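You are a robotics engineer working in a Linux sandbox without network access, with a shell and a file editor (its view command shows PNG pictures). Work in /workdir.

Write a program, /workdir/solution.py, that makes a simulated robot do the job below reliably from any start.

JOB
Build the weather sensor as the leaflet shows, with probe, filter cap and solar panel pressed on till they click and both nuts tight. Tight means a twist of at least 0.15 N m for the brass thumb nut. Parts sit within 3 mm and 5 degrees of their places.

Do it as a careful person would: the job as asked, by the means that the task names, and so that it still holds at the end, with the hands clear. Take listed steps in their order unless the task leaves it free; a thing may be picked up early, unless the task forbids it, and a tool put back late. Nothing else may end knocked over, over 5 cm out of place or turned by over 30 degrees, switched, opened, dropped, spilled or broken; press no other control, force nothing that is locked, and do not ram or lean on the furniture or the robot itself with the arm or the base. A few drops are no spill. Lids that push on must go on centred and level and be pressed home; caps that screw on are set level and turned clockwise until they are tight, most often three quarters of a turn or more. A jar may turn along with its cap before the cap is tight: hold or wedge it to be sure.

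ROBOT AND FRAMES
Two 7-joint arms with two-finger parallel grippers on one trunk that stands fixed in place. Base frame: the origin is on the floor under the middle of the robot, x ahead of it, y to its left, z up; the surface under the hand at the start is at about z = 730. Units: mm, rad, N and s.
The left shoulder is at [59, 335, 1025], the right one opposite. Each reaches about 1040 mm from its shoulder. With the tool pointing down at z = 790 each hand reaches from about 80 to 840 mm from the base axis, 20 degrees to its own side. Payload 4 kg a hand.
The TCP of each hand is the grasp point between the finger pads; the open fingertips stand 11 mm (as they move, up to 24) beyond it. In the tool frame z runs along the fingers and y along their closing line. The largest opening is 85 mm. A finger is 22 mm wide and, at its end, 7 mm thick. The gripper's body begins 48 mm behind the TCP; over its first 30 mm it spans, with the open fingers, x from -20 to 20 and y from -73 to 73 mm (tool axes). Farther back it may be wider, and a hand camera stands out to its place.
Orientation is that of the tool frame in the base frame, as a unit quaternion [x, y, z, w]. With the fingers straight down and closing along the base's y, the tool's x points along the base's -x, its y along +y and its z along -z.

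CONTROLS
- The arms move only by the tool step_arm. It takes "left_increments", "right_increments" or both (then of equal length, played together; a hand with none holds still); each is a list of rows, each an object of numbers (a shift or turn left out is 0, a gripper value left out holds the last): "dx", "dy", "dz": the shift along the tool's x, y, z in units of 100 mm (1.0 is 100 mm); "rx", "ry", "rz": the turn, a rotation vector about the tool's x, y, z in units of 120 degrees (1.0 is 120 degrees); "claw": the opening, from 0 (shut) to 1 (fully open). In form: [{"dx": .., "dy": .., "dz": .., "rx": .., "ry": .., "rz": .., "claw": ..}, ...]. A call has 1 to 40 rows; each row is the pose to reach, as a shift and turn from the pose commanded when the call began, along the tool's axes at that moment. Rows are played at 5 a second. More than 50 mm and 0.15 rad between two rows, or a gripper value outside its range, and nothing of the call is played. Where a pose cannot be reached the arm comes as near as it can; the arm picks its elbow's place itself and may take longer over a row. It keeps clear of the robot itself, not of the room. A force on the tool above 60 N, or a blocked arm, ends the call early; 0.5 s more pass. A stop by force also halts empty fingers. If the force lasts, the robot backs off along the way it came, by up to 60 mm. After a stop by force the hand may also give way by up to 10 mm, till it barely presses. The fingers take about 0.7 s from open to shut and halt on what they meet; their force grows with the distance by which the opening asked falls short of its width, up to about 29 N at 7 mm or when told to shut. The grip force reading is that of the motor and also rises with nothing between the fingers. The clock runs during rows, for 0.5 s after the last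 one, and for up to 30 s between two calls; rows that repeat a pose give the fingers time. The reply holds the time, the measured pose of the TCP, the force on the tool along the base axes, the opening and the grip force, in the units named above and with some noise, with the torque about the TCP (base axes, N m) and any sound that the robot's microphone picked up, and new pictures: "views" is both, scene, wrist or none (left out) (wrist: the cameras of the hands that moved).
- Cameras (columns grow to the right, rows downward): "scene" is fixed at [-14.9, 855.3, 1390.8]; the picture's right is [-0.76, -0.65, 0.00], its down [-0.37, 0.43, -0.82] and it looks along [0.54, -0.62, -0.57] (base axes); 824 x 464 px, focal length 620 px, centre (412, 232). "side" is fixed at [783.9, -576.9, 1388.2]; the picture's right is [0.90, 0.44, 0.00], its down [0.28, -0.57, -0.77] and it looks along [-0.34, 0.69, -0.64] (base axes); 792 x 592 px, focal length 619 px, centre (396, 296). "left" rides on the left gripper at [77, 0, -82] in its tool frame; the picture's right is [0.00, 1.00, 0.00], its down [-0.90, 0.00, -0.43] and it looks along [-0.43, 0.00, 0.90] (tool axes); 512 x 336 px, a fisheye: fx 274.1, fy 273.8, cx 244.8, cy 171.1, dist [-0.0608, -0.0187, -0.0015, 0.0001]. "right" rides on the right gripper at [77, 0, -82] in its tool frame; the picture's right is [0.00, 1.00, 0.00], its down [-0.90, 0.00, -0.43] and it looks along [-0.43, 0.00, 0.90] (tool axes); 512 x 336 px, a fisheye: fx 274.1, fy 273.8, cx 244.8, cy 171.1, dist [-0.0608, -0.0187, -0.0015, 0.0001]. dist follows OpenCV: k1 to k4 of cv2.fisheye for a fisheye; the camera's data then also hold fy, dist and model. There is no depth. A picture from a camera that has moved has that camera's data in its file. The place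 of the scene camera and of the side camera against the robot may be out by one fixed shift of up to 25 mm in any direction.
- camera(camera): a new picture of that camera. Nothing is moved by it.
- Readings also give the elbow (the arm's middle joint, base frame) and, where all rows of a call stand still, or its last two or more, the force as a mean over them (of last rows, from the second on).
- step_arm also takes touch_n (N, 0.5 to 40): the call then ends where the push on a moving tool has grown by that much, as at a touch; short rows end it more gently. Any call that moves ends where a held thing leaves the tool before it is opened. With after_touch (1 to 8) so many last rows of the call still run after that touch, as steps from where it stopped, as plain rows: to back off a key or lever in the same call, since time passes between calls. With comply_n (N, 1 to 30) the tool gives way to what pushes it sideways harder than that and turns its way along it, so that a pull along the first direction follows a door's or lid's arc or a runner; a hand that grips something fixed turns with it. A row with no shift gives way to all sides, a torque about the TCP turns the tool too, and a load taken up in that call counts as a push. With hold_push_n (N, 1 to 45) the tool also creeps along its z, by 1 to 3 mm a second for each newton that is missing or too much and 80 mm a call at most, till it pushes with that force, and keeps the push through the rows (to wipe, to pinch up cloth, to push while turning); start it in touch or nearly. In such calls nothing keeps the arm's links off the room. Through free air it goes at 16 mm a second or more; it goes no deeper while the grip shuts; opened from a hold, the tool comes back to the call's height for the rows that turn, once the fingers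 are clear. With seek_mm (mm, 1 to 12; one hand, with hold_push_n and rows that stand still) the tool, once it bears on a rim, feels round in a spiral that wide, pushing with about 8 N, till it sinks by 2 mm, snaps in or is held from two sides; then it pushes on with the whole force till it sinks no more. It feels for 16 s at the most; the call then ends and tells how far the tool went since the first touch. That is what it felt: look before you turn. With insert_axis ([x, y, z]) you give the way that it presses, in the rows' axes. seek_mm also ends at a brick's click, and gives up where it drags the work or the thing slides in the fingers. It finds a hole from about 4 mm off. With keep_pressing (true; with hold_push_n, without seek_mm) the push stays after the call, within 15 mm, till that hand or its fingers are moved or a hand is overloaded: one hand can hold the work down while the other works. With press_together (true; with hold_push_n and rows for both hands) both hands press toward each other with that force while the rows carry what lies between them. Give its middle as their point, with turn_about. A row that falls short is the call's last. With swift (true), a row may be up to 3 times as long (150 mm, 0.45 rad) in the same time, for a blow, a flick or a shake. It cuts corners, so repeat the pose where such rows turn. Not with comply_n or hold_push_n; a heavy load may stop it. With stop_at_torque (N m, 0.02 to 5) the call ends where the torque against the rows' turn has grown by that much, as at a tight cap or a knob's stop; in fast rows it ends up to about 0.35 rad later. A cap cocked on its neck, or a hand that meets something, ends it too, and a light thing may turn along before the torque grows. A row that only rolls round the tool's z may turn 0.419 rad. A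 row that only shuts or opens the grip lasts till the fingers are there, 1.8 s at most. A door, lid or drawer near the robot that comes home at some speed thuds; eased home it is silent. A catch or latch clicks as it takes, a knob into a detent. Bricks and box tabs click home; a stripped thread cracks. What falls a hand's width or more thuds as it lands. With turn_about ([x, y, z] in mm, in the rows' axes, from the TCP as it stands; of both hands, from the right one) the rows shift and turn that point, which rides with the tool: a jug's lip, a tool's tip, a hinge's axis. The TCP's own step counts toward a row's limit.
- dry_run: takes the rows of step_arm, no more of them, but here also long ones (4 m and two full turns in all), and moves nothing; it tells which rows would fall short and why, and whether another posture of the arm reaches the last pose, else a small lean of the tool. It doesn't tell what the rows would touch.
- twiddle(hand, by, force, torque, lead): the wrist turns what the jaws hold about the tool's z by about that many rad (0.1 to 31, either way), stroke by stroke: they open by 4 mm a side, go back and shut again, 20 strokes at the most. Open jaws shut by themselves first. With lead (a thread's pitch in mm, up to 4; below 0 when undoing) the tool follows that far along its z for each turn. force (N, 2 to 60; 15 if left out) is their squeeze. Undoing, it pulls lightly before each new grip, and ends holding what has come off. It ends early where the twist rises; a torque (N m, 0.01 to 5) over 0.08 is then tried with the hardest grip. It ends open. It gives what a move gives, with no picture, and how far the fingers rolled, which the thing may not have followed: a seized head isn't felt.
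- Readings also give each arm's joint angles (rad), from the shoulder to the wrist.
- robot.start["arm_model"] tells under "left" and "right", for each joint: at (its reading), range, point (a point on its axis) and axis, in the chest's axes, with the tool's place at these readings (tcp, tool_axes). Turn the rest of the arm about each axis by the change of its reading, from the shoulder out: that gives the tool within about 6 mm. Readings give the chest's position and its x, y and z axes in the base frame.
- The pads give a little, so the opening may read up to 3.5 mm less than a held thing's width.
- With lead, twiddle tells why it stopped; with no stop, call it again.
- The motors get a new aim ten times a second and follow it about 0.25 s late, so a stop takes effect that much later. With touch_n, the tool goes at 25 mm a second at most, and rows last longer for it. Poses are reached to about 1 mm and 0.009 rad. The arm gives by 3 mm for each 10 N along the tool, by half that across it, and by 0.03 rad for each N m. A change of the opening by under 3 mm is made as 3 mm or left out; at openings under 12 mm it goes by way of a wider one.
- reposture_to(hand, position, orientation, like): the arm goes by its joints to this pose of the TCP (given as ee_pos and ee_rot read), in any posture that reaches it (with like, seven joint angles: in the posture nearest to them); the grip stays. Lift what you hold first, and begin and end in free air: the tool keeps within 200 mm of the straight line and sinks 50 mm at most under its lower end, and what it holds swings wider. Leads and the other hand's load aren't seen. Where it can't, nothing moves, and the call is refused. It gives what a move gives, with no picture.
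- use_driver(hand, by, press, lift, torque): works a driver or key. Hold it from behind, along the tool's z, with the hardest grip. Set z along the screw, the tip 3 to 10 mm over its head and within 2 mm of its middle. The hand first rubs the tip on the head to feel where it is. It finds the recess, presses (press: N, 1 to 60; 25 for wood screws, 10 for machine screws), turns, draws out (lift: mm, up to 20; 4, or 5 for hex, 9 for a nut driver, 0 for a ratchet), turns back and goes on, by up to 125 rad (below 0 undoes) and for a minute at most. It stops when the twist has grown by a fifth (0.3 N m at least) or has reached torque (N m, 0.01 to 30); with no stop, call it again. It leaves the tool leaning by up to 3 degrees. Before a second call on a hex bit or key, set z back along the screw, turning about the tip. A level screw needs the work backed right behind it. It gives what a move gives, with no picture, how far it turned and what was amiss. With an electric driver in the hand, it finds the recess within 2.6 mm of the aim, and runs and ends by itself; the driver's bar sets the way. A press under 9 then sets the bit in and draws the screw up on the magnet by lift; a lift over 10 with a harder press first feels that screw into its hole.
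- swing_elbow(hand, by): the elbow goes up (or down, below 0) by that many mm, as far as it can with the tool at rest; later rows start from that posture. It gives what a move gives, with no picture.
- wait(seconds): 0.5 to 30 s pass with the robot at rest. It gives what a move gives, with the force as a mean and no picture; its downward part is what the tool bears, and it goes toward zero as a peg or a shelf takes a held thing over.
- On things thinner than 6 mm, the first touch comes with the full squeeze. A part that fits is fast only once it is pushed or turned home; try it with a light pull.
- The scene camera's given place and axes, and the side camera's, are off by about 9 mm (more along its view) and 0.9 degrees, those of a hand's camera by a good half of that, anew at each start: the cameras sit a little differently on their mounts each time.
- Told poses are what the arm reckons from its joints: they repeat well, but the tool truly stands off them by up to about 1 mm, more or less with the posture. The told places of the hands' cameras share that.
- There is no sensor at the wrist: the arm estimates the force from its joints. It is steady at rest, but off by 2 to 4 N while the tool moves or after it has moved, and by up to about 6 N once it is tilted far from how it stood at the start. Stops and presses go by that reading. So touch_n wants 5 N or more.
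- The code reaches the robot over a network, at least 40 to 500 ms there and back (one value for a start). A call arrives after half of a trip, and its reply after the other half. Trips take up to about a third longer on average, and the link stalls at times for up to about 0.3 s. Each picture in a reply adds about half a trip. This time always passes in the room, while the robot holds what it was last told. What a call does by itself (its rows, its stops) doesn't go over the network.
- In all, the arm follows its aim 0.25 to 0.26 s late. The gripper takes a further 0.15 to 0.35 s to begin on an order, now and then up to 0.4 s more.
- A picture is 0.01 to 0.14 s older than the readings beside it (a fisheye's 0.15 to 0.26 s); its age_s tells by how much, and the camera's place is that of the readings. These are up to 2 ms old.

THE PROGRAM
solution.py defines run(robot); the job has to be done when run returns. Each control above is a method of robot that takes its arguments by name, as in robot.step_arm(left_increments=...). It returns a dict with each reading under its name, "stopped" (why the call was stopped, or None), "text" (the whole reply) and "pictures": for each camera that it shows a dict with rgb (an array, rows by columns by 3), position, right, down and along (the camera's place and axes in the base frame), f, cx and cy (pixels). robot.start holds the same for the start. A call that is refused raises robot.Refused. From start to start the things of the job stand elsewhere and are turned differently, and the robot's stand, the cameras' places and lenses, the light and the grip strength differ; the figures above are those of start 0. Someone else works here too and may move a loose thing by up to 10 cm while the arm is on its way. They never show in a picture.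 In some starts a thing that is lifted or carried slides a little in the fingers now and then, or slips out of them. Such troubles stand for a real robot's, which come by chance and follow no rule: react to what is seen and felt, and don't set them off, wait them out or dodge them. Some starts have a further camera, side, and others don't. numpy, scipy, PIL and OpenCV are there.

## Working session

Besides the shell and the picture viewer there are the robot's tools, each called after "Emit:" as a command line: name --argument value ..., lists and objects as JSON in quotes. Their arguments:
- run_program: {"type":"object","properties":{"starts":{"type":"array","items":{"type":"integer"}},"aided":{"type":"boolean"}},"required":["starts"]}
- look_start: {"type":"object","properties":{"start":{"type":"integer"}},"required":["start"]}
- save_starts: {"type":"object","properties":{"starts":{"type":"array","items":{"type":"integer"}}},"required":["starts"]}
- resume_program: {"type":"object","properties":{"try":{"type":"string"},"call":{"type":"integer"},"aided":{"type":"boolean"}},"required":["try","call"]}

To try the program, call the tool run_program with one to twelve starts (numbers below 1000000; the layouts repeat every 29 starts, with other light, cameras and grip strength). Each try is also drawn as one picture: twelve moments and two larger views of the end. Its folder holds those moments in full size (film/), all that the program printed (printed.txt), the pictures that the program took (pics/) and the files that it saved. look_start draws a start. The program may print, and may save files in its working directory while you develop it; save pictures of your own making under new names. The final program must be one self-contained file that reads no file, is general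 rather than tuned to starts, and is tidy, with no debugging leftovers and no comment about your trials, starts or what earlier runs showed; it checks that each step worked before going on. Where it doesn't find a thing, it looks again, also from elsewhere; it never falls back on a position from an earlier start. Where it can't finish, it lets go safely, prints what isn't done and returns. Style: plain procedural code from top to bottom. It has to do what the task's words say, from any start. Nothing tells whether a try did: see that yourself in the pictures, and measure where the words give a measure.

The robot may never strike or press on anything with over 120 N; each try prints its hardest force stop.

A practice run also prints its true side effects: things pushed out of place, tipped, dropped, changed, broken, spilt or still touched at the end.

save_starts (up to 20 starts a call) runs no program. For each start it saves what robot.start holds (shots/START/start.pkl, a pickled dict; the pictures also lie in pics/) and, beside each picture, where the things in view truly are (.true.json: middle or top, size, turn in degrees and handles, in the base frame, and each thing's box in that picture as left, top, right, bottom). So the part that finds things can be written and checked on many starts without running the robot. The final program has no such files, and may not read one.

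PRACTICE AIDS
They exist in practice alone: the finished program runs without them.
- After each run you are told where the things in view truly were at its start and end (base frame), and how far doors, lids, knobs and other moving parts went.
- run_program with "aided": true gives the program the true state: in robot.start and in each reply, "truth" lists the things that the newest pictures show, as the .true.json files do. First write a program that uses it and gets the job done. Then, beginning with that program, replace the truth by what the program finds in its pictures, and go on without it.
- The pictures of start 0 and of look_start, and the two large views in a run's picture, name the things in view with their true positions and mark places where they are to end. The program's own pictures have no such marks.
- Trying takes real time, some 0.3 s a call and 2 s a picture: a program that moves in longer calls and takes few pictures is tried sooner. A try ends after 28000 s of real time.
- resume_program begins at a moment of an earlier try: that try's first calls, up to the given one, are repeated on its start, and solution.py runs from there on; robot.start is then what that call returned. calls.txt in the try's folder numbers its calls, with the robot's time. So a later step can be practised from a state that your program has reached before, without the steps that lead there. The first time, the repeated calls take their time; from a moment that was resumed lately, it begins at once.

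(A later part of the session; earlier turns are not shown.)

Emit:
run_program --starts '[149,159,160,162,163,167,169,201,204,203,207,208]' --aided true

```text
start 149: the program ran to its end; ended at 1991 s after 738 calls; force stops 0; side effects: weather nut1 is still touched; picture: runs/027_start149/film.png
truly, at the start (base frame, mm): shield foot middle [563.0, 185.0, 794.0], turned -90.0 degrees; louvre plate middle [563.0, 360.0, 752.0], turned -87.0 degrees; louvre spacer middle [471.0, 123.0, 750.0], turned -154.0 degrees; louvre spacer middle [646.0, 188.0, 750.0], turned 82.0 degrees; louvre plate middle [465.0, 512.0, 752.0], turned 97.0 degrees; louvre spacer middle [561.0, 85.0, 750.0], turned 67.0 degrees; louvre spacer middle [565.0, 36.0, 750.0], turned -72.0 degrees; louvre plate middle [678.0, 553.0, 752.0], turned 160.0 degrees; louvre spacer middle [524.0, 36.0, 750.0], turned 116.0 degrees; louvre spacer middle [526.0, -75.0, 750.0], turned 110.0 degrees; shield roof middle [700.0, 27.0, 754.0], turned 2.0 degrees; humidity probe middle [436.0, 294.0, 752.0], turned 125.0 degrees; filter cap middle [432.0, 76.0, 740.0], turned -21.0 degrees; brass thumb nut middle [487.0, -103.0, 748.0], turned 26.0 degrees; brass thumb nut middle [446.0, -105.0, 737.0], turned -167.0 degrees; solar panel middle [741.0, -146.0, 752.0], turned 116.0 degrees
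truly, at the end (base frame, mm): shield foot middle [564.0, 185.0, 794.0], turned -90.0 degrees; louvre plate middle [564.0, 185.0, 812.0], turned -90.0 degrees; louvre spacer middle [564.0, 151.0, 803.0], turned -162.0 degrees; louvre spacer middle [564.0, 151.0, 823.0], turned 56.0 degrees; louvre plate middle [564.0, 185.0, 771.0], turned 90.0 degrees; louvre spacer middle [564.0, 219.0, 803.0], turned 63.0 degrees; louvre spacer middle [564.0, 219.0, 823.0], turned -102.0 degrees; louvre plate middle [564.0, 184.0, 792.0], turned 90.0 degrees; louvre spacer middle [565.0, 219.0, 782.0], turned 111.0 degrees; louvre spacer middle [564.0, 151.0, 782.0], turned 110.0 degrees; shield roof middle [564.0, 185.0, 834.0], turned -91.0 degrees; humidity probe middle [564.0, 185.0, 774.0], turned 89.0 degrees; filter cap middle [564.0, 185.0, 795.0], turned -29.0 degrees; brass thumb nut middle [563.0, 151.0, 848.0], turned 29.0 degrees; brass thumb nut middle [564.0, 219.0, 848.0], turned 98.0 degrees; solar panel middle [741.0, -146.0, 752.0], turned 116.0 degrees
Trying again: the plate is not where it was.
Trying again: DROP spacer in.
Trying again: there is no way to take the spacer.
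Opening the shield again, as no spacer was found.
END riders 13 t 1987.9 real 3605

start 159: the program ran to its end; ended at 1002 s after 414 calls; force stops 0; side effects: none; picture: runs/027_start159/film.png
truly, at the start (base frame, mm): shield foot middle [567.0, 220.0, 794.0], turned 89.0 degrees; louvre plate middle [563.0, 360.0, 752.0], turned -87.0 degrees; louvre spacer middle [412.0, 132.0, 739.0], turned -29.0 degrees; louvre spacer middle [664.0, 311.0, 750.0], turned -160.0 degrees; louvre plate middle [477.0, 578.0, 748.0], turned 32.0 degrees; louvre spacer middle [443.0, -69.0, 739.0], turned -4.0 degrees; louvre spacer middle [678.0, 270.0, 750.0], turned 158.0 degrees; louvre plate middle [650.0, 570.0, 752.0], turned -16.0 degrees; louvre spacer middle [599.0, -72.0, 750.0], turned 174.0 degrees; louvre spacer middle [562.0, 52.0, 750.0], turned -81.0 degrees; shield roof middle [703.0, 85.0, 754.0], turned -93.0 degrees; humidity probe middle [462.0, 375.0, 763.0], turned -15.0 degrees; filter cap middle [432.0, 70.0, 740.0], turned 131.0 degrees; brass thumb nut middle [460.0, 155.0, 748.0], turned -35.0 degrees; brass thumb nut middle [552.0, 16.0, 748.0], turned 148.0 degrees; solar panel middle [751.0, -73.0, 752.0], turned 164.0 degrees
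truly, at the end (base frame, mm): shield foot middle [567.0, 220.0, 794.0], turned 89.0 degrees; louvre plate middle [568.0, 220.0, 771.0], turned -91.0 degrees; louvre spacer middle [568.0, 254.0, 803.0], turned -30.0 degrees; louvre spacer middle [568.0, 254.0, 782.0], turned -162.0 degrees; louvre plate middle [568.0, 221.0, 812.0], turned 89.0 degrees; louvre spacer middle [568.0, 254.0, 823.0], turned -7.0 degrees; louvre spacer middle [567.0, 187.0, 782.0], turned 157.0 degrees; louvre plate middle [568.0, 220.0, 792.0], turned -91.0 degrees; louvre spacer middle [567.0, 187.0, 823.0], turned 178.0 degrees; louvre spacer middle [567.0, 187.0, 803.0], turned -81.0 degrees; shield roof middle [567.0, 221.0, 834.0], turned -90.0 degrees; humidity probe middle [567.0, 220.0, 774.0], turned -90.0 degrees; filter cap middle [567.0, 220.0, 795.0], turned 129.0 degrees; brass thumb nut middle [567.0, 186.0, 848.0], turned 9.0 degrees; brass thumb nut middle [568.0, 254.0, 848.0], turned 143.0 degrees; solar panel middle [567.0, 221.0, 846.0], turned 90.0 degrees
Trying again: DROP plate 58.
Trying again: the fingers shut to 0 mm on the panel.
Trying again: DROP panel 60.
The weather sensor is built.
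END riders 15 t 1001.8 real 1922

start 160: the program ran to its end; ended at 1084 s after 409 calls; force stops 0; side effects: none; picture: runs/027_start160/film.png
truly, at the start (base frame, mm): shield foot middle [563.0, 135.0, 794.0], turned -90.0 degrees; louvre plate middle [563.0, 310.0, 752.0], turned -87.0 degrees; louvre spacer middle [479.0, 211.0, 750.0], turned 85.0 degrees; louvre spacer middle [690.0, 162.0, 750.0], turned 136.0 degrees; louvre plate middle [524.0, 555.0, 750.0], turned 57.0 degrees; louvre spacer middle [491.0, -162.0, 750.0], turned -178.0 degrees; louvre spacer middle [581.0, -19.0, 750.0], turned 145.0 degrees; louvre plate middle [703.0, 385.0, 752.0], turned -85.0 degrees; louvre spacer middle [416.0, 112.0, 739.0], turned -60.0 degrees; louvre spacer middle [441.0, -45.0, 739.0], turned 33.0 degrees; shield roof middle [703.0, 35.0, 754.0], turned -93.0 degrees; humidity probe middle [435.0, 277.0, 752.0], turned 67.0 degrees; filter cap middle [462.0, -195.0, 751.0], turned 92.0 degrees; brass thumb nut middle [535.0, -14.0, 748.0], turned 94.0 degrees; brass thumb nut middle [486.0, -57.0, 748.0], turned -106.0 degrees; solar panel middle [695.0, -107.0, 752.0], turned 56.0 degrees
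truly, at the end (base frame, mm): shield foot middle [564.0, 135.0, 794.0], turned -90.0 degrees; louvre plate middle [564.0, 135.0, 771.0], turned -89.0 degrees; louvre spacer middle [563.0, 101.0, 782.0], turned 89.0 degrees; louvre spacer middle [563.0, 170.0, 782.0], turned 135.0 degrees; louvre plate middle [563.0, 136.0, 812.0], turned 91.0 degrees; louvre spacer middle [564.0, 169.0, 823.0], turned 177.0 degrees; louvre spacer middle [563.0, 169.0, 803.0], turned 131.0 degrees; louvre plate middle [563.0, 135.0, 792.0], turned -90.0 degrees; louvre spacer middle [563.0, 101.0, 803.0], turned -65.0 degrees; louvre spacer middle [564.0, 101.0, 823.0], turned 36.0 degrees; shield roof middle [564.0, 135.0, 834.0], turned -90.0 degrees; humidity probe middle [564.0, 135.0, 774.0], turned 90.0 degrees; filter cap middle [564.0, 135.0, 795.0], turned 88.0 degrees; brass thumb nut middle [564.0, 101.0, 848.0], turned 93.0 degrees; brass thumb nut middle [564.0, 169.0, 848.0], turned -104.0 degrees; solar panel middle [564.0, 135.0, 846.0], turned 90.0 degrees
Trying again: DROP plate 47.
Trying again: the spacer is not where it was.
Trying again: DROP roof 10.
The weather sensor is built.
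END riders 15 t 1083.4 real 2381

start 162: the program ran to its end; ended at 1219 s after 487 calls; force stops 0; side effects: none; picture: runs/027_start162/film.png
truly, at the start (base frame, mm): shield foot middle [663.0, 185.0, 794.0], turned -90.0 degrees; louvre plate middle [663.0, 360.0, 752.0], turned -87.0 degrees; louvre spacer middle [560.0, 152.0, 750.0], turned -56.0 degrees; louvre spacer middle [732.0, 263.0, 750.0], turned -1.0 degrees; louvre plate middle [634.0, 538.0, 752.0], turned -6.0 degrees; louvre spacer middle [647.0, -109.0, 750.0], turned 153.0 degrees; louvre spacer middle [685.0, 1.0, 750.0], turned 13.0 degrees; louvre plate middle [799.0, 520.0, 752.0], turned -164.0 degrees; louvre spacer middle [541.0, 113.0, 739.0], turned -27.0 degrees; louvre spacer middle [629.0, -51.0, 750.0], turned -163.0 degrees; shield roof middle [816.0, 83.0, 754.0], turned -6.0 degrees; humidity probe middle [512.0, 342.0, 752.0], turned 115.0 degrees; filter cap middle [528.0, 257.0, 740.0], turned -57.0 degrees; brass thumb nut middle [562.0, -121.0, 748.0], turned -109.0 degrees; brass thumb nut middle [581.0, 20.0, 748.0], turned 64.0 degrees; solar panel middle [852.0, -78.0, 752.0], turned 5.0 degrees
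truly, at the end (base frame, mm): shield foot middle [663.0, 185.0, 794.0], turned -90.0 degrees; louvre plate middle [663.0, 185.0, 771.0], turned -90.0 degrees; louvre spacer middle [664.0, 219.0, 782.0], turned -53.0 degrees; louvre spacer middle [663.0, 151.0, 782.0], turned 3.0 degrees; louvre plate middle [663.0, 185.0, 792.0], turned -90.0 degrees; louvre spacer middle [663.0, 219.0, 823.0], turned 152.0 degrees; louvre spacer middle [664.0, 219.0, 803.0], turned 20.0 degrees; louvre plate middle [663.0, 185.0, 812.0], turned -90.0 degrees; louvre spacer middle [663.0, 152.0, 803.0], turned -24.0 degrees; louvre spacer middle [663.0, 151.0, 823.0], turned -172.0 degrees; shield roof middle [663.0, 184.0, 834.0], turned -90.0 degrees; humidity probe middle [663.0, 185.0, 774.0], turned 90.0 degrees; filter cap middle [663.0, 185.0, 795.0], turned -62.0 degrees; brass thumb nut middle [663.0, 219.0, 848.0], turned 156.0 degrees; brass thumb nut middle [663.0, 151.0, 848.0], turned 126.0 degrees; solar panel middle [663.0, 184.0, 846.0], turned -90.0 degrees
Trying again: the probe is not where it was.
Trying again: a move was stopped: stopped in row 3 (left hand): the held thing left the tool; the commanded pose is now the measured one.
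Trying again: DROP nut 20.
Trying again: DROP nut 9.
Trying again: a move was stopped: stopped in row 3 (left hand): the held thing left the tool; the commanded pose is now the measured one.
The weather sensor is built.
END riders 15 t 1219.1 real 2424

start 163: the program ran to its end; ended at 1135 s after 442 calls; force stops 0; side effects: none; picture: runs/027_start163/film.png
truly, at the start (base frame, mm): shield foot middle [563.0, 85.0, 794.0], turned -90.0 degrees; louvre plate middle [563.0, 260.0, 752.0], turned -87.0 degrees; louvre spacer middle [522.0, -65.0, 750.0], turned -29.0 degrees; louvre spacer middle [604.0, -8.0, 750.0], turned 32.0 degrees; louvre plate middle [540.0, 497.0, 751.0], turned -99.0 degrees; louvre spacer middle [558.0, -66.0, 750.0], turned 22.0 degrees; louvre spacer middle [697.0, 185.0, 750.0], turned -137.0 degrees; louvre plate middle [695.0, 410.0, 752.0], turned -151.0 degrees; louvre spacer middle [500.0, -196.0, 750.0], turned 106.0 degrees; louvre spacer middle [447.0, -80.0, 739.0], turned -165.0 degrees; shield roof middle [704.0, -15.0, 754.0], turned -93.0 degrees; humidity probe middle [465.0, 259.0, 763.0], turned -162.0 degrees; filter cap middle [471.0, 60.0, 751.0], turned -128.0 degrees; brass thumb nut middle [554.0, -210.0, 748.0], turned -90.0 degrees; brass thumb nut middle [473.0, -149.0, 748.0], turned -83.0 degrees; solar panel middle [714.0, -223.0, 752.0], turned 19.0 degrees
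truly, at the end (base frame, mm): shield foot middle [563.0, 85.0, 794.0], turned -90.0 degrees; louvre plate middle [564.0, 85.0, 771.0], turned -90.0 degrees; louvre spacer middle [564.0, 119.0, 782.0], turned -32.0 degrees; louvre spacer middle [564.0, 51.0, 782.0], turned 30.0 degrees; louvre plate middle [563.0, 86.0, 812.0], turned -90.0 degrees; louvre spacer middle [564.0, 51.0, 823.0], turned 15.0 degrees; louvre spacer middle [564.0, 51.0, 803.0], turned -133.0 degrees; louvre plate middle [564.0, 84.0, 792.0], turned 90.0 degrees; louvre spacer middle [564.0, 119.0, 823.0], turned 100.0 degrees; louvre spacer middle [563.0, 119.0, 803.0], turned -155.0 degrees; shield roof middle [564.0, 85.0, 834.0], turned -90.0 degrees; humidity probe middle [563.0, 85.0, 774.0], turned 90.0 degrees; filter cap middle [563.0, 85.0, 795.0], turned -128.0 degrees; brass thumb nut middle [563.0, 119.0, 848.0], turned -88.0 degrees; brass thumb nut middle [563.0, 51.0, 848.0], turned -87.0 degrees; solar panel middle [564.0, 85.0, 846.0], turned 90.0 degrees
Trying again: DROP probe 15.
Trying again: the fingers shut to 0 mm on the spacer.
Trying again: DROP panel 25.
The weather sensor is built.
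END riders 15 t 1135.0 real 2135

start 167: the program ran to its end; ended at 1351 s after 496 calls; force stops 0; side effects: none; picture: runs/027_start167/film.png
truly, at the start (base frame, mm): shield foot middle [613.0, 135.0, 794.0], turned -90.0 degrees; louvre plate middle [613.0, 310.0, 752.0], turned -87.0 degrees; louvre spacer middle [663.0, -123.0, 750.0], turned 24.0 degrees; louvre spacer middle [660.0, -65.0, 750.0], turned -150.0 degrees; louvre plate middle [498.0, 488.0, 749.0], turned -6.0 degrees; louvre spacer middle [631.0, -166.0, 750.0], turned -144.0 degrees; louvre spacer middle [736.0, 165.0, 750.0], turned 52.0 degrees; louvre plate middle [739.0, 488.0, 752.0], turned 165.0 degrees; louvre spacer middle [596.0, 51.0, 750.0], turned -63.0 degrees; louvre spacer middle [542.0, -162.0, 750.0], turned -57.0 degrees; shield roof middle [766.0, 33.0, 754.0], turned 0.0 degrees; humidity probe middle [494.0, 218.0, 752.0], turned 10.0 degrees; filter cap middle [469.0, 170.0, 740.0], turned 128.0 degrees; brass thumb nut middle [583.0, -183.0, 748.0], turned 93.0 degrees; brass thumb nut middle [600.0, -66.0, 748.0], turned -1.0 degrees; solar panel middle [726.0, -207.0, 752.0], turned -113.0 degrees
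truly, at the end (base frame, mm): shield foot middle [614.0, 135.0, 794.0], turned -90.0 degrees; louvre plate middle [614.0, 135.0, 771.0], turned -90.0 degrees; louvre spacer middle [614.0, 169.0, 803.0], turned 8.0 degrees; louvre spacer middle [613.0, 101.0, 803.0], turned -133.0 degrees; louvre plate middle [614.0, 135.0, 792.0], turned -90.0 degrees; louvre spacer middle [614.0, 101.0, 823.0], turned -144.0 degrees; louvre spacer middle [614.0, 169.0, 782.0], turned 53.0 degrees; louvre plate middle [614.0, 135.0, 812.0], turned 90.0 degrees; louvre spacer middle [614.0, 101.0, 782.0], turned -67.0 degrees; louvre spacer middle [614.0, 169.0, 823.0], turned -58.0 degrees; shield roof middle [614.0, 135.0, 834.0], turned -90.0 degrees; humidity probe middle [614.0, 135.0, 774.0], turned -90.0 degrees; filter cap middle [614.0, 135.0, 795.0], turned 120.0 degrees; brass thumb nut middle [614.0, 169.0, 848.0], turned 88.0 degrees; brass thumb nut middle [613.0, 101.0, 848.0], turned -12.0 degrees; solar panel middle [614.0, 135.0, 846.0], turned -90.0 degrees
Trying again: DROP plate 77.
Trying again: a move was stopped: stopped in row 3 (right hand): the held thing left the tool; the commanded pose is now the measured one.
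Trying again: a move was stopped: stopped in row 3 (left hand): the held thing left the tool; the commanded pose is now the measured one.
Trying again: a move was stopped: stopped in row 1 (left hand): the held thing left the tool; the commanded pose is now the measured one.
Trying again: DROP panel 90.
The weather sensor is built.
END riders 15 t 1350.9 real 2321

start 169: the program ran to its end; ended at 1753 s after 477 calls; force stops 0; side effects: none; picture: runs/027_start169/film.png
truly, at the start (base frame, mm): shield foot middle [613.0, 235.0, 794.0], turned -90.0 degrees; louvre plate middle [613.0, 410.0, 752.0], turned -87.0 degrees; louvre spacer middle [510.0, 100.0, 750.0], turned -87.0 degrees; louvre spacer middle [706.0, 327.0, 750.0], turned 31.0 degrees; louvre plate middle [554.0, 581.0, 752.0], turned 127.0 degrees; louvre spacer middle [485.0, 187.0, 739.0], turned 135.0 degrees; louvre spacer middle [743.0, 235.0, 750.0], turned 41.0 degrees; louvre plate middle [753.0, 485.0, 752.0], turned -85.0 degrees; louvre spacer middle [477.0, 70.0, 739.0], turned -115.0 degrees; louvre spacer middle [454.0, 190.0, 739.0], turned 86.0 degrees; shield roof middle [729.0, 55.0, 754.0], turned -74.0 degrees; humidity probe middle [493.0, 338.0, 752.0], turned 1.0 degrees; filter cap middle [515.0, 65.0, 751.0], turned -154.0 degrees; brass thumb nut middle [627.0, -96.0, 748.0], turned 125.0 degrees; brass thumb nut middle [599.0, 47.0, 748.0], turned 149.0 degrees; solar panel middle [710.0, -106.0, 752.0], turned 112.0 degrees
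truly, at the end (base frame, mm): shield foot middle [614.0, 235.0, 794.0], turned -90.0 degrees; louvre plate middle [614.0, 235.0, 771.0], turned -90.0 degrees; louvre spacer middle [613.0, 201.0, 823.0], turned -85.0 degrees; louvre spacer middle [614.0, 269.0, 782.0], turned 28.0 degrees; louvre plate middle [613.0, 236.0, 812.0], turned 90.0 degrees; louvre spacer middle [613.0, 201.0, 803.0], turned 134.0 degrees; louvre spacer middle [614.0, 201.0, 782.0], turned 39.0 degrees; louvre plate middle [613.0, 236.0, 792.0], turned -90.0 degrees; louvre spacer middle [613.0, 269.0, 823.0], turned -118.0 degrees; louvre spacer middle [614.0, 269.0, 803.0], turned 88.0 degrees; shield roof middle [645.0, 163.0, 806.0], turned -110.0 degrees; humidity probe middle [614.0, 235.0, 774.0], turned 89.0 degrees; filter cap middle [614.0, 235.0, 795.0], turned -157.0 degrees; brass thumb nut middle [627.0, -96.0, 748.0], turned 125.0 degrees; brass thumb nut middle [599.0, 47.0, 748.0], turned 149.0 degrees; solar panel middle [710.0, -106.0, 752.0], turned 112.0 degrees
Trying again: a move was stopped: stopped in row 3 (left hand): the held thing left the tool; the commanded pose is now the measured one.
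Trying again: row 1 steps farther than a row can; nothing moved.
Trying again: row 1 steps farther than a row can; nothing moved.
Trying again: row 1 steps farther than a row can; nothing moved.
Trying again: the fingers shut to 0 mm on the roof.
Trying again: DROP roof 70.
Trying again: the fingers shut to 0 mm on the roof.
Trying again: the fingers shut to 0 mm on the roof.
Trying again: the fingers shut to 0 mm on the roof.
Trying again: the fingers shut to 0 mm on the roof.
Trying again: the fingers shut to 0 mm on the roof.
END riders 11 t 1722.7 real 3621

start 201: the program ran to its end; ended at 1904 s after 794 calls; force stops 0; side effects: none; picture: runs/027_start201/film.png
truly, at the start (base frame, mm): shield foot middle [663.0, 35.0, 794.0], turned -90.0 degrees; louvre plate middle [663.0, 210.0, 752.0], turned -87.0 degrees; louvre spacer middle [535.0, -43.0, 739.0], turned 149.0 degrees; louvre spacer middle [677.0, -67.0, 750.0], turned -104.0 degrees; louvre plate middle [670.0, 443.0, 751.0], turned 19.0 degrees; louvre spacer middle [534.0, -261.0, 736.0], turned -90.0 degrees; louvre spacer middle [827.0, -177.0, 750.0], turned 116.0 degrees; louvre plate middle [803.0, 285.0, 752.0], turned -85.0 degrees; louvre spacer middle [562.0, 105.0, 750.0], turned -162.0 degrees; louvre spacer middle [644.0, -246.0, 750.0], turned -84.0 degrees; shield roof middle [804.0, -65.0, 754.0], turned -93.0 degrees; humidity probe middle [522.0, 182.0, 752.0], turned -78.0 degrees; filter cap middle [536.0, -93.0, 740.0], turned 56.0 degrees; brass thumb nut middle [601.0, -264.0, 748.0], turned 105.0 degrees; brass thumb nut middle [533.0, -162.0, 737.0], turned 157.0 degrees; solar panel middle [699.0, -355.0, 752.0], turned 5.0 degrees
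truly, at the end (base frame, mm): shield foot middle [664.0, 35.0, 794.0], turned -90.0 degrees; louvre plate middle [664.0, 34.0, 812.0], turned 90.0 degrees; louvre spacer middle [664.0, 68.0, 823.0], turned 124.0 degrees; louvre spacer middle [664.0, 1.0, 782.0], turned -117.0 degrees; louvre plate middle [664.0, 35.0, 771.0], turned -90.0 degrees; louvre spacer middle [664.0, 1.0, 803.0], turned 22.0 degrees; louvre spacer middle [664.0, 0.0, 823.0], turned 146.0 degrees; louvre plate middle [664.0, 36.0, 792.0], turned -90.0 degrees; louvre spacer middle [664.0, 69.0, 782.0], turned 135.0 degrees; louvre spacer middle [664.0, 69.0, 803.0], turned -86.0 degrees; shield roof middle [658.0, 227.0, 754.0], turned -60.0 degrees; humidity probe middle [664.0, 35.0, 774.0], turned -90.0 degrees; filter cap middle [664.0, 35.0, 795.0], turned 59.0 degrees; brass thumb nut middle [601.0, -264.0, 748.0], turned 105.0 degrees; brass thumb nut middle [533.0, -162.0, 737.0], turned 157.0 degrees; solar panel middle [699.0, -355.0, 752.0], turned 5.0 degrees
Trying again: the fingers shut to 0 mm on the plate.
Trying again: DROP spacer in.
Trying again: a move was stopped: stopped in row 5 (left hand): the held thing left the tool; the commanded pose is now the measured one.
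Trying again: there is no way to take the spacer.
Trying again: there is no way to take the spacer.
Trying again: there is no way to take the spacer.
Opening the shield again, as no spacer was found.
Trying again: a move was stopped: stopped in row 3 (left hand): the held thing left the tool; the commanded pose is now the measured one.
END riders 11 t 1899.0 real 3605

start 204: the program ran to its end; ended at 1476 s after 505 calls; force stops 0; side effects: none; picture: runs/027_start204/film.png
truly, at the start (base frame, mm): shield foot middle [613.0, 35.0, 794.0], turned -90.0 degrees; louvre plate middle [613.0, 210.0, 752.0], turned -87.0 degrees; louvre spacer middle [494.0, 59.0, 739.0], turned 53.0 degrees; louvre spacer middle [718.0, 165.0, 750.0], turned 12.0 degrees; louvre plate middle [569.0, 446.0, 751.0], turned 34.0 degrees; louvre spacer middle [547.0, -243.0, 750.0], turned 112.0 degrees; louvre spacer middle [691.0, 165.0, 750.0], turned 96.0 degrees; louvre plate middle [753.0, 285.0, 752.0], turned -85.0 degrees; louvre spacer middle [500.0, -199.0, 739.0], turned 7.0 degrees; louvre spacer middle [467.0, -25.0, 739.0], turned -143.0 degrees; shield roof middle [754.0, -65.0, 754.0], turned -93.0 degrees; humidity probe middle [516.0, 219.0, 763.0], turned 26.0 degrees; filter cap middle [486.0, 109.0, 738.0], turned -88.0 degrees; brass thumb nut middle [661.0, -267.0, 748.0], turned -81.0 degrees; brass thumb nut middle [526.0, -283.0, 748.0], turned -153.0 degrees; solar panel middle [713.0, -240.0, 752.0], turned -5.0 degrees
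truly, at the end (base frame, mm): shield foot middle [614.0, 35.0, 794.0], turned -90.0 degrees; louvre plate middle [614.0, 35.0, 771.0], turned -90.0 degrees; louvre spacer middle [614.0, 0.0, 782.0], turned 7.0 degrees; louvre spacer middle [613.0, 68.0, 803.0], turned 20.0 degrees; louvre plate middle [613.0, 34.0, 812.0], turned -90.0 degrees; louvre spacer middle [614.0, 68.0, 823.0], turned 114.0 degrees; louvre spacer middle [613.0, 68.0, 782.0], turned 64.0 degrees; louvre plate middle [613.0, 34.0, 792.0], turned -90.0 degrees; louvre spacer middle [614.0, 1.0, 823.0], turned -16.0 degrees; louvre spacer middle [613.0, 1.0, 803.0], turned -140.0 degrees; shield roof middle [614.0, 34.0, 834.0], turned -89.0 degrees; humidity probe middle [614.0, 35.0, 774.0], turned -90.0 degrees; filter cap middle [614.0, 35.0, 795.0], turned -141.0 degrees; brass thumb nut middle [614.0, 1.0, 848.0], turned -80.0 degrees; brass thumb nut middle [614.0, 69.0, 848.0], turned -49.0 degrees; solar panel middle [656.0, -98.0, 752.0], turned -147.0 degrees
Trying again: DROP roof 40.
Trying again: a move was stopped: stopped in row 5 (right hand): the held thing left the tool; the commanded pose is now the measured one.
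Trying again: DROP panel 75.
Trying again: there is no way to take the panel.
Trying again: there is no way to take the panel.
Trying again: there is no way to take the panel.
Trying again: there is no way to take the panel.
Trying again: there is no way to take the panel.
Trying again: there is no way to take the panel.
Trying again: there is no way to take the panel.
Trying again: there is no way to take the panel.
Stopped, as too much went wrong. Not done: panel.
END riders 14 t 1475.4 real 2771

start 203: the program ran to its end; ended at 1117 s after 465 calls; force stops 0; side effects: none; picture: runs/027_start203/film.png
truly, at the start (base frame, mm): shield foot middle [563.0, 135.0, 794.0], turned -90.0 degrees; louvre plate middle [563.0, 310.0, 752.0], turned -87.0 degrees; louvre spacer middle [538.0, 213.0, 750.0], turned -7.0 degrees; louvre spacer middle [590.0, -32.0, 750.0], turned -105.0 degrees; louvre plate middle [540.0, 551.0, 750.0], turned 122.0 degrees; louvre spacer middle [459.0, 50.0, 750.0], turned -67.0 degrees; louvre spacer middle [577.0, 31.0, 750.0], turned 77.0 degrees; louvre plate middle [703.0, 385.0, 752.0], turned -85.0 degrees; louvre spacer middle [526.0, -60.0, 750.0], turned -141.0 degrees; louvre spacer middle [485.0, 102.0, 750.0], turned 155.0 degrees; shield roof middle [703.0, 35.0, 754.0], turned -93.0 degrees; humidity probe middle [446.0, 277.0, 752.0], turned 63.0 degrees; filter cap middle [463.0, -178.0, 751.0], turned -101.0 degrees; brass thumb nut middle [493.0, -143.0, 748.0], turned 175.0 degrees; brass thumb nut middle [616.0, -100.0, 748.0], turned -96.0 degrees; solar panel middle [805.0, -133.0, 744.0], turned -40.0 degrees
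truly, at the end (base frame, mm): shield foot middle [563.0, 136.0, 794.0], turned -90.0 degrees; louvre plate middle [563.0, 136.0, 771.0], turned -90.0 degrees; louvre spacer middle [564.0, 102.0, 782.0], turned -4.0 degrees; louvre spacer middle [563.0, 170.0, 803.0], turned -101.0 degrees; louvre plate middle [563.0, 136.0, 812.0], turned 91.0 degrees; louvre spacer middle [564.0, 102.0, 803.0], turned 34.0 degrees; louvre spacer middle [564.0, 169.0, 782.0], turned 81.0 degrees; louvre plate middle [564.0, 135.0, 792.0], turned -90.0 degrees; louvre spacer middle [564.0, 170.0, 823.0], turned -137.0 degrees; louvre spacer middle [564.0, 101.0, 823.0], turned 54.0 degrees; shield roof middle [564.0, 135.0, 834.0], turned -90.0 degrees; humidity probe middle [563.0, 136.0, 774.0], turned 91.0 degrees; filter cap middle [563.0, 136.0, 795.0], turned 143.0 degrees; brass thumb nut middle [563.0, 170.0, 848.0], turned 177.0 degrees; brass thumb nut middle [563.0, 102.0, 848.0], turned -93.0 degrees; solar panel middle [564.0, 135.0, 846.0], turned -90.0 degrees
Trying again: DROP cap 12.
Trying again: the fingers shut to 0 mm on the spacer.
Trying again: DROP spacer 25.
Trying again: a move was stopped: stopped in row 3 (left hand): the held thing left the tool; the commanded pose is now the measured one.
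Trying again: a move was stopped: stopped (left hand): the held thing left the tool; the commanded pose is now the measured one.
The weather sensor is built.
END riders 15 t 1117.2 real 2066

start 207: the program ran to its end; ended at 2109 s after 674 calls; force stops 0; side effects: none; picture: runs/027_start207/film.png
truly, at the start (base frame, mm): shield foot middle [563.0, 185.0, 794.0], turned -90.0 degrees; louvre plate middle [563.0, 360.0, 752.0], turned -87.0 degrees; louvre spacer middle [471.0, 123.0, 750.0], turned -154.0 degrees; louvre spacer middle [646.0, 188.0, 750.0], turned 82.0 degrees; louvre plate middle [465.0, 512.0, 752.0], turned 97.0 degrees; louvre spacer middle [561.0, 85.0, 750.0], turned 67.0 degrees; louvre spacer middle [565.0, 36.0, 750.0], turned -72.0 degrees; louvre plate middle [678.0, 553.0, 752.0], turned 160.0 degrees; louvre spacer middle [524.0, 36.0, 750.0], turned 116.0 degrees; louvre spacer middle [526.0, -75.0, 750.0], turned 110.0 degrees; shield roof middle [700.0, 27.0, 754.0], turned 2.0 degrees; humidity probe middle [436.0, 294.0, 752.0], turned 125.0 degrees; filter cap middle [432.0, 76.0, 740.0], turned -21.0 degrees; brass thumb nut middle [487.0, -103.0, 748.0], turned 26.0 degrees; brass thumb nut middle [446.0, -105.0, 737.0], turned -167.0 degrees; solar panel middle [741.0, -146.0, 752.0], turned 116.0 degrees
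truly, at the end (base frame, mm): shield foot middle [564.0, 185.0, 794.0], turned -90.0 degrees; louvre plate middle [572.0, 514.0, 752.0], turned -90.0 degrees; louvre spacer middle [626.0, 432.0, 750.0], turned -153.0 degrees; louvre spacer middle [561.0, -112.0, 750.0], turned 54.0 degrees; louvre plate middle [696.0, 293.0, 752.0], turned 90.0 degrees; louvre spacer middle [530.0, -2.0, 750.0], turned 42.0 degrees; louvre spacer middle [581.0, -47.0, 750.0], turned -65.0 degrees; louvre plate middle [511.0, 368.0, 752.0], turned 90.0 degrees; louvre spacer middle [631.0, 362.0, 750.0], turned 117.0 degrees; louvre spacer middle [560.0, 182.0, 814.0], turned 113.0 degrees; shield roof middle [700.0, 27.0, 754.0], turned 2.0 degrees; humidity probe middle [564.0, 185.0, 774.0], turned -90.0 degrees; filter cap middle [564.0, 185.0, 795.0], turned -22.0 degrees; brass thumb nut middle [487.0, -103.0, 748.0], turned 26.0 degrees; brass thumb nut middle [446.0, -105.0, 737.0], turned -167.0 degrees; solar panel middle [741.0, -146.0, 752.0], turned 116.0 degrees
Trying again: DROP probe 35.
Trying again: the probe does not go on.
Trying again: the fingers shut to 0 mm on the spacer.
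Trying again: DROP spacer 30.
Trying again: there is no way to take the spacer.
Opening the shield again, as no spacer was found.
Trying again: a move was stopped: stopped in row 3 (left hand): the held thing left the tool; the commanded pose is now the measured one.
END riders 2 t 2103.4 real 3605

start 208: the program ran to its end; ended at 1078 s after 434 calls; force stops 0; side effects: none; picture: runs/027_start208/film.png
truly, at the start (base frame, mm): shield foot middle [563.0, 135.0, 794.0], turned -90.0 degrees; louvre plate middle [655.0, 314.0, 752.0], turned 165.0 degrees; louvre spacer middle [434.0, 91.0, 736.0], turned -90.0 degrees; louvre spacer middle [577.0, -81.0, 750.0], turned 141.0 degrees; louvre plate middle [494.0, 442.0, 752.0], turned 103.0 degrees; louvre spacer middle [464.0, -150.0, 750.0], turned 104.0 degrees; louvre spacer middle [760.0, 158.0, 750.0], turned 17.0 degrees; louvre plate middle [700.0, 470.0, 752.0], turned -169.0 degrees; louvre spacer middle [595.0, -126.0, 750.0], turned -22.0 degrees; louvre spacer middle [495.0, -127.0, 750.0], turned 77.0 degrees; shield roof middle [703.0, 35.0, 754.0], turned -93.0 degrees; humidity probe middle [509.0, 272.0, 763.0], turned 91.0 degrees; filter cap middle [450.0, 41.0, 740.0], turned -171.0 degrees; brass thumb nut middle [441.0, -98.0, 737.0], turned 158.0 degrees; brass thumb nut middle [533.0, -149.0, 748.0], turned -102.0 degrees; solar panel middle [750.0, -190.0, 752.0], turned -107.0 degrees
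truly, at the end (base frame, mm): shield foot middle [564.0, 135.0, 794.0], turned -90.0 degrees; louvre plate middle [563.0, 135.0, 771.0], turned 90.0 degrees; louvre spacer middle [563.0, 101.0, 782.0], turned -18.0 degrees; louvre spacer middle [563.0, 101.0, 803.0], turned 154.0 degrees; louvre plate middle [563.0, 135.0, 792.0], turned 90.0 degrees; louvre spacer middle [564.0, 169.0, 823.0], turned 99.0 degrees; louvre spacer middle [563.0, 169.0, 782.0], turned 10.0 degrees; louvre plate middle [563.0, 136.0, 812.0], turned 90.0 degrees; louvre spacer middle [563.0, 169.0, 803.0], turned -19.0 degrees; louvre spacer middle [564.0, 101.0, 823.0], turned 64.0 degrees; shield roof middle [564.0, 134.0, 834.0], turned -90.0 degrees; humidity probe middle [564.0, 135.0, 774.0], turned 90.0 degrees; filter cap middle [564.0, 135.0, 795.0], turned -171.0 degrees; brass thumb nut middle [564.0, 101.0, 848.0], turned 72.0 degrees; brass thumb nut middle [564.0, 169.0, 848.0], turned -106.0 degrees; solar panel middle [564.0, 134.0, 846.0], turned -90.0 degrees
Trying again: a move was stopped: stopped in row 4 (left hand): the held thing left the tool; the commanded pose is now the measured one.
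Trying again: a move was stopped: stopped in row 3 (left hand): the held thing left the tool; the commanded pose is now the measured one.
Trying again: DROP plate 30.
Trying again: DROP roof 25.
The weather sensor is built.
END riders 15 t 1077.9 real 2245
```

```bash
cd /workdir && ls && ls src && wc -l src/* && ls runs | tail -30
```

```text
dev
pics
runs
shots
solution.py
src
start0
tmp
10_geometry.py
20_models.py
30_vision.py
40_finding.py
50_motion.py
60_planning.py
70_looking.py
80_handling.py
90_building.py
   58 src/10_geometry.py
  161 src/20_models.py
  232 src/30_vision.py
  292 src/40_finding.py
  169 src/50_motion.py
  192 src/60_planning.py
  171 src/70_looking.py
  140 src/80_handling.py
  400 src/90_building.py
 1815 total
022_start210
022_start211
022_start212
023_start207
024_start207
025_start207
026_start149
026_start159
026_start160
026_start162
026_start163
026_start167
026_start169
026_start201
026_start204
026_start207
026_start208
026_start209
027_start149
027_start159
027_start160
027_start162
027_start163
027_start167
027_start169
027_start201
027_start203
027_start204
027_start207
027_start208
```

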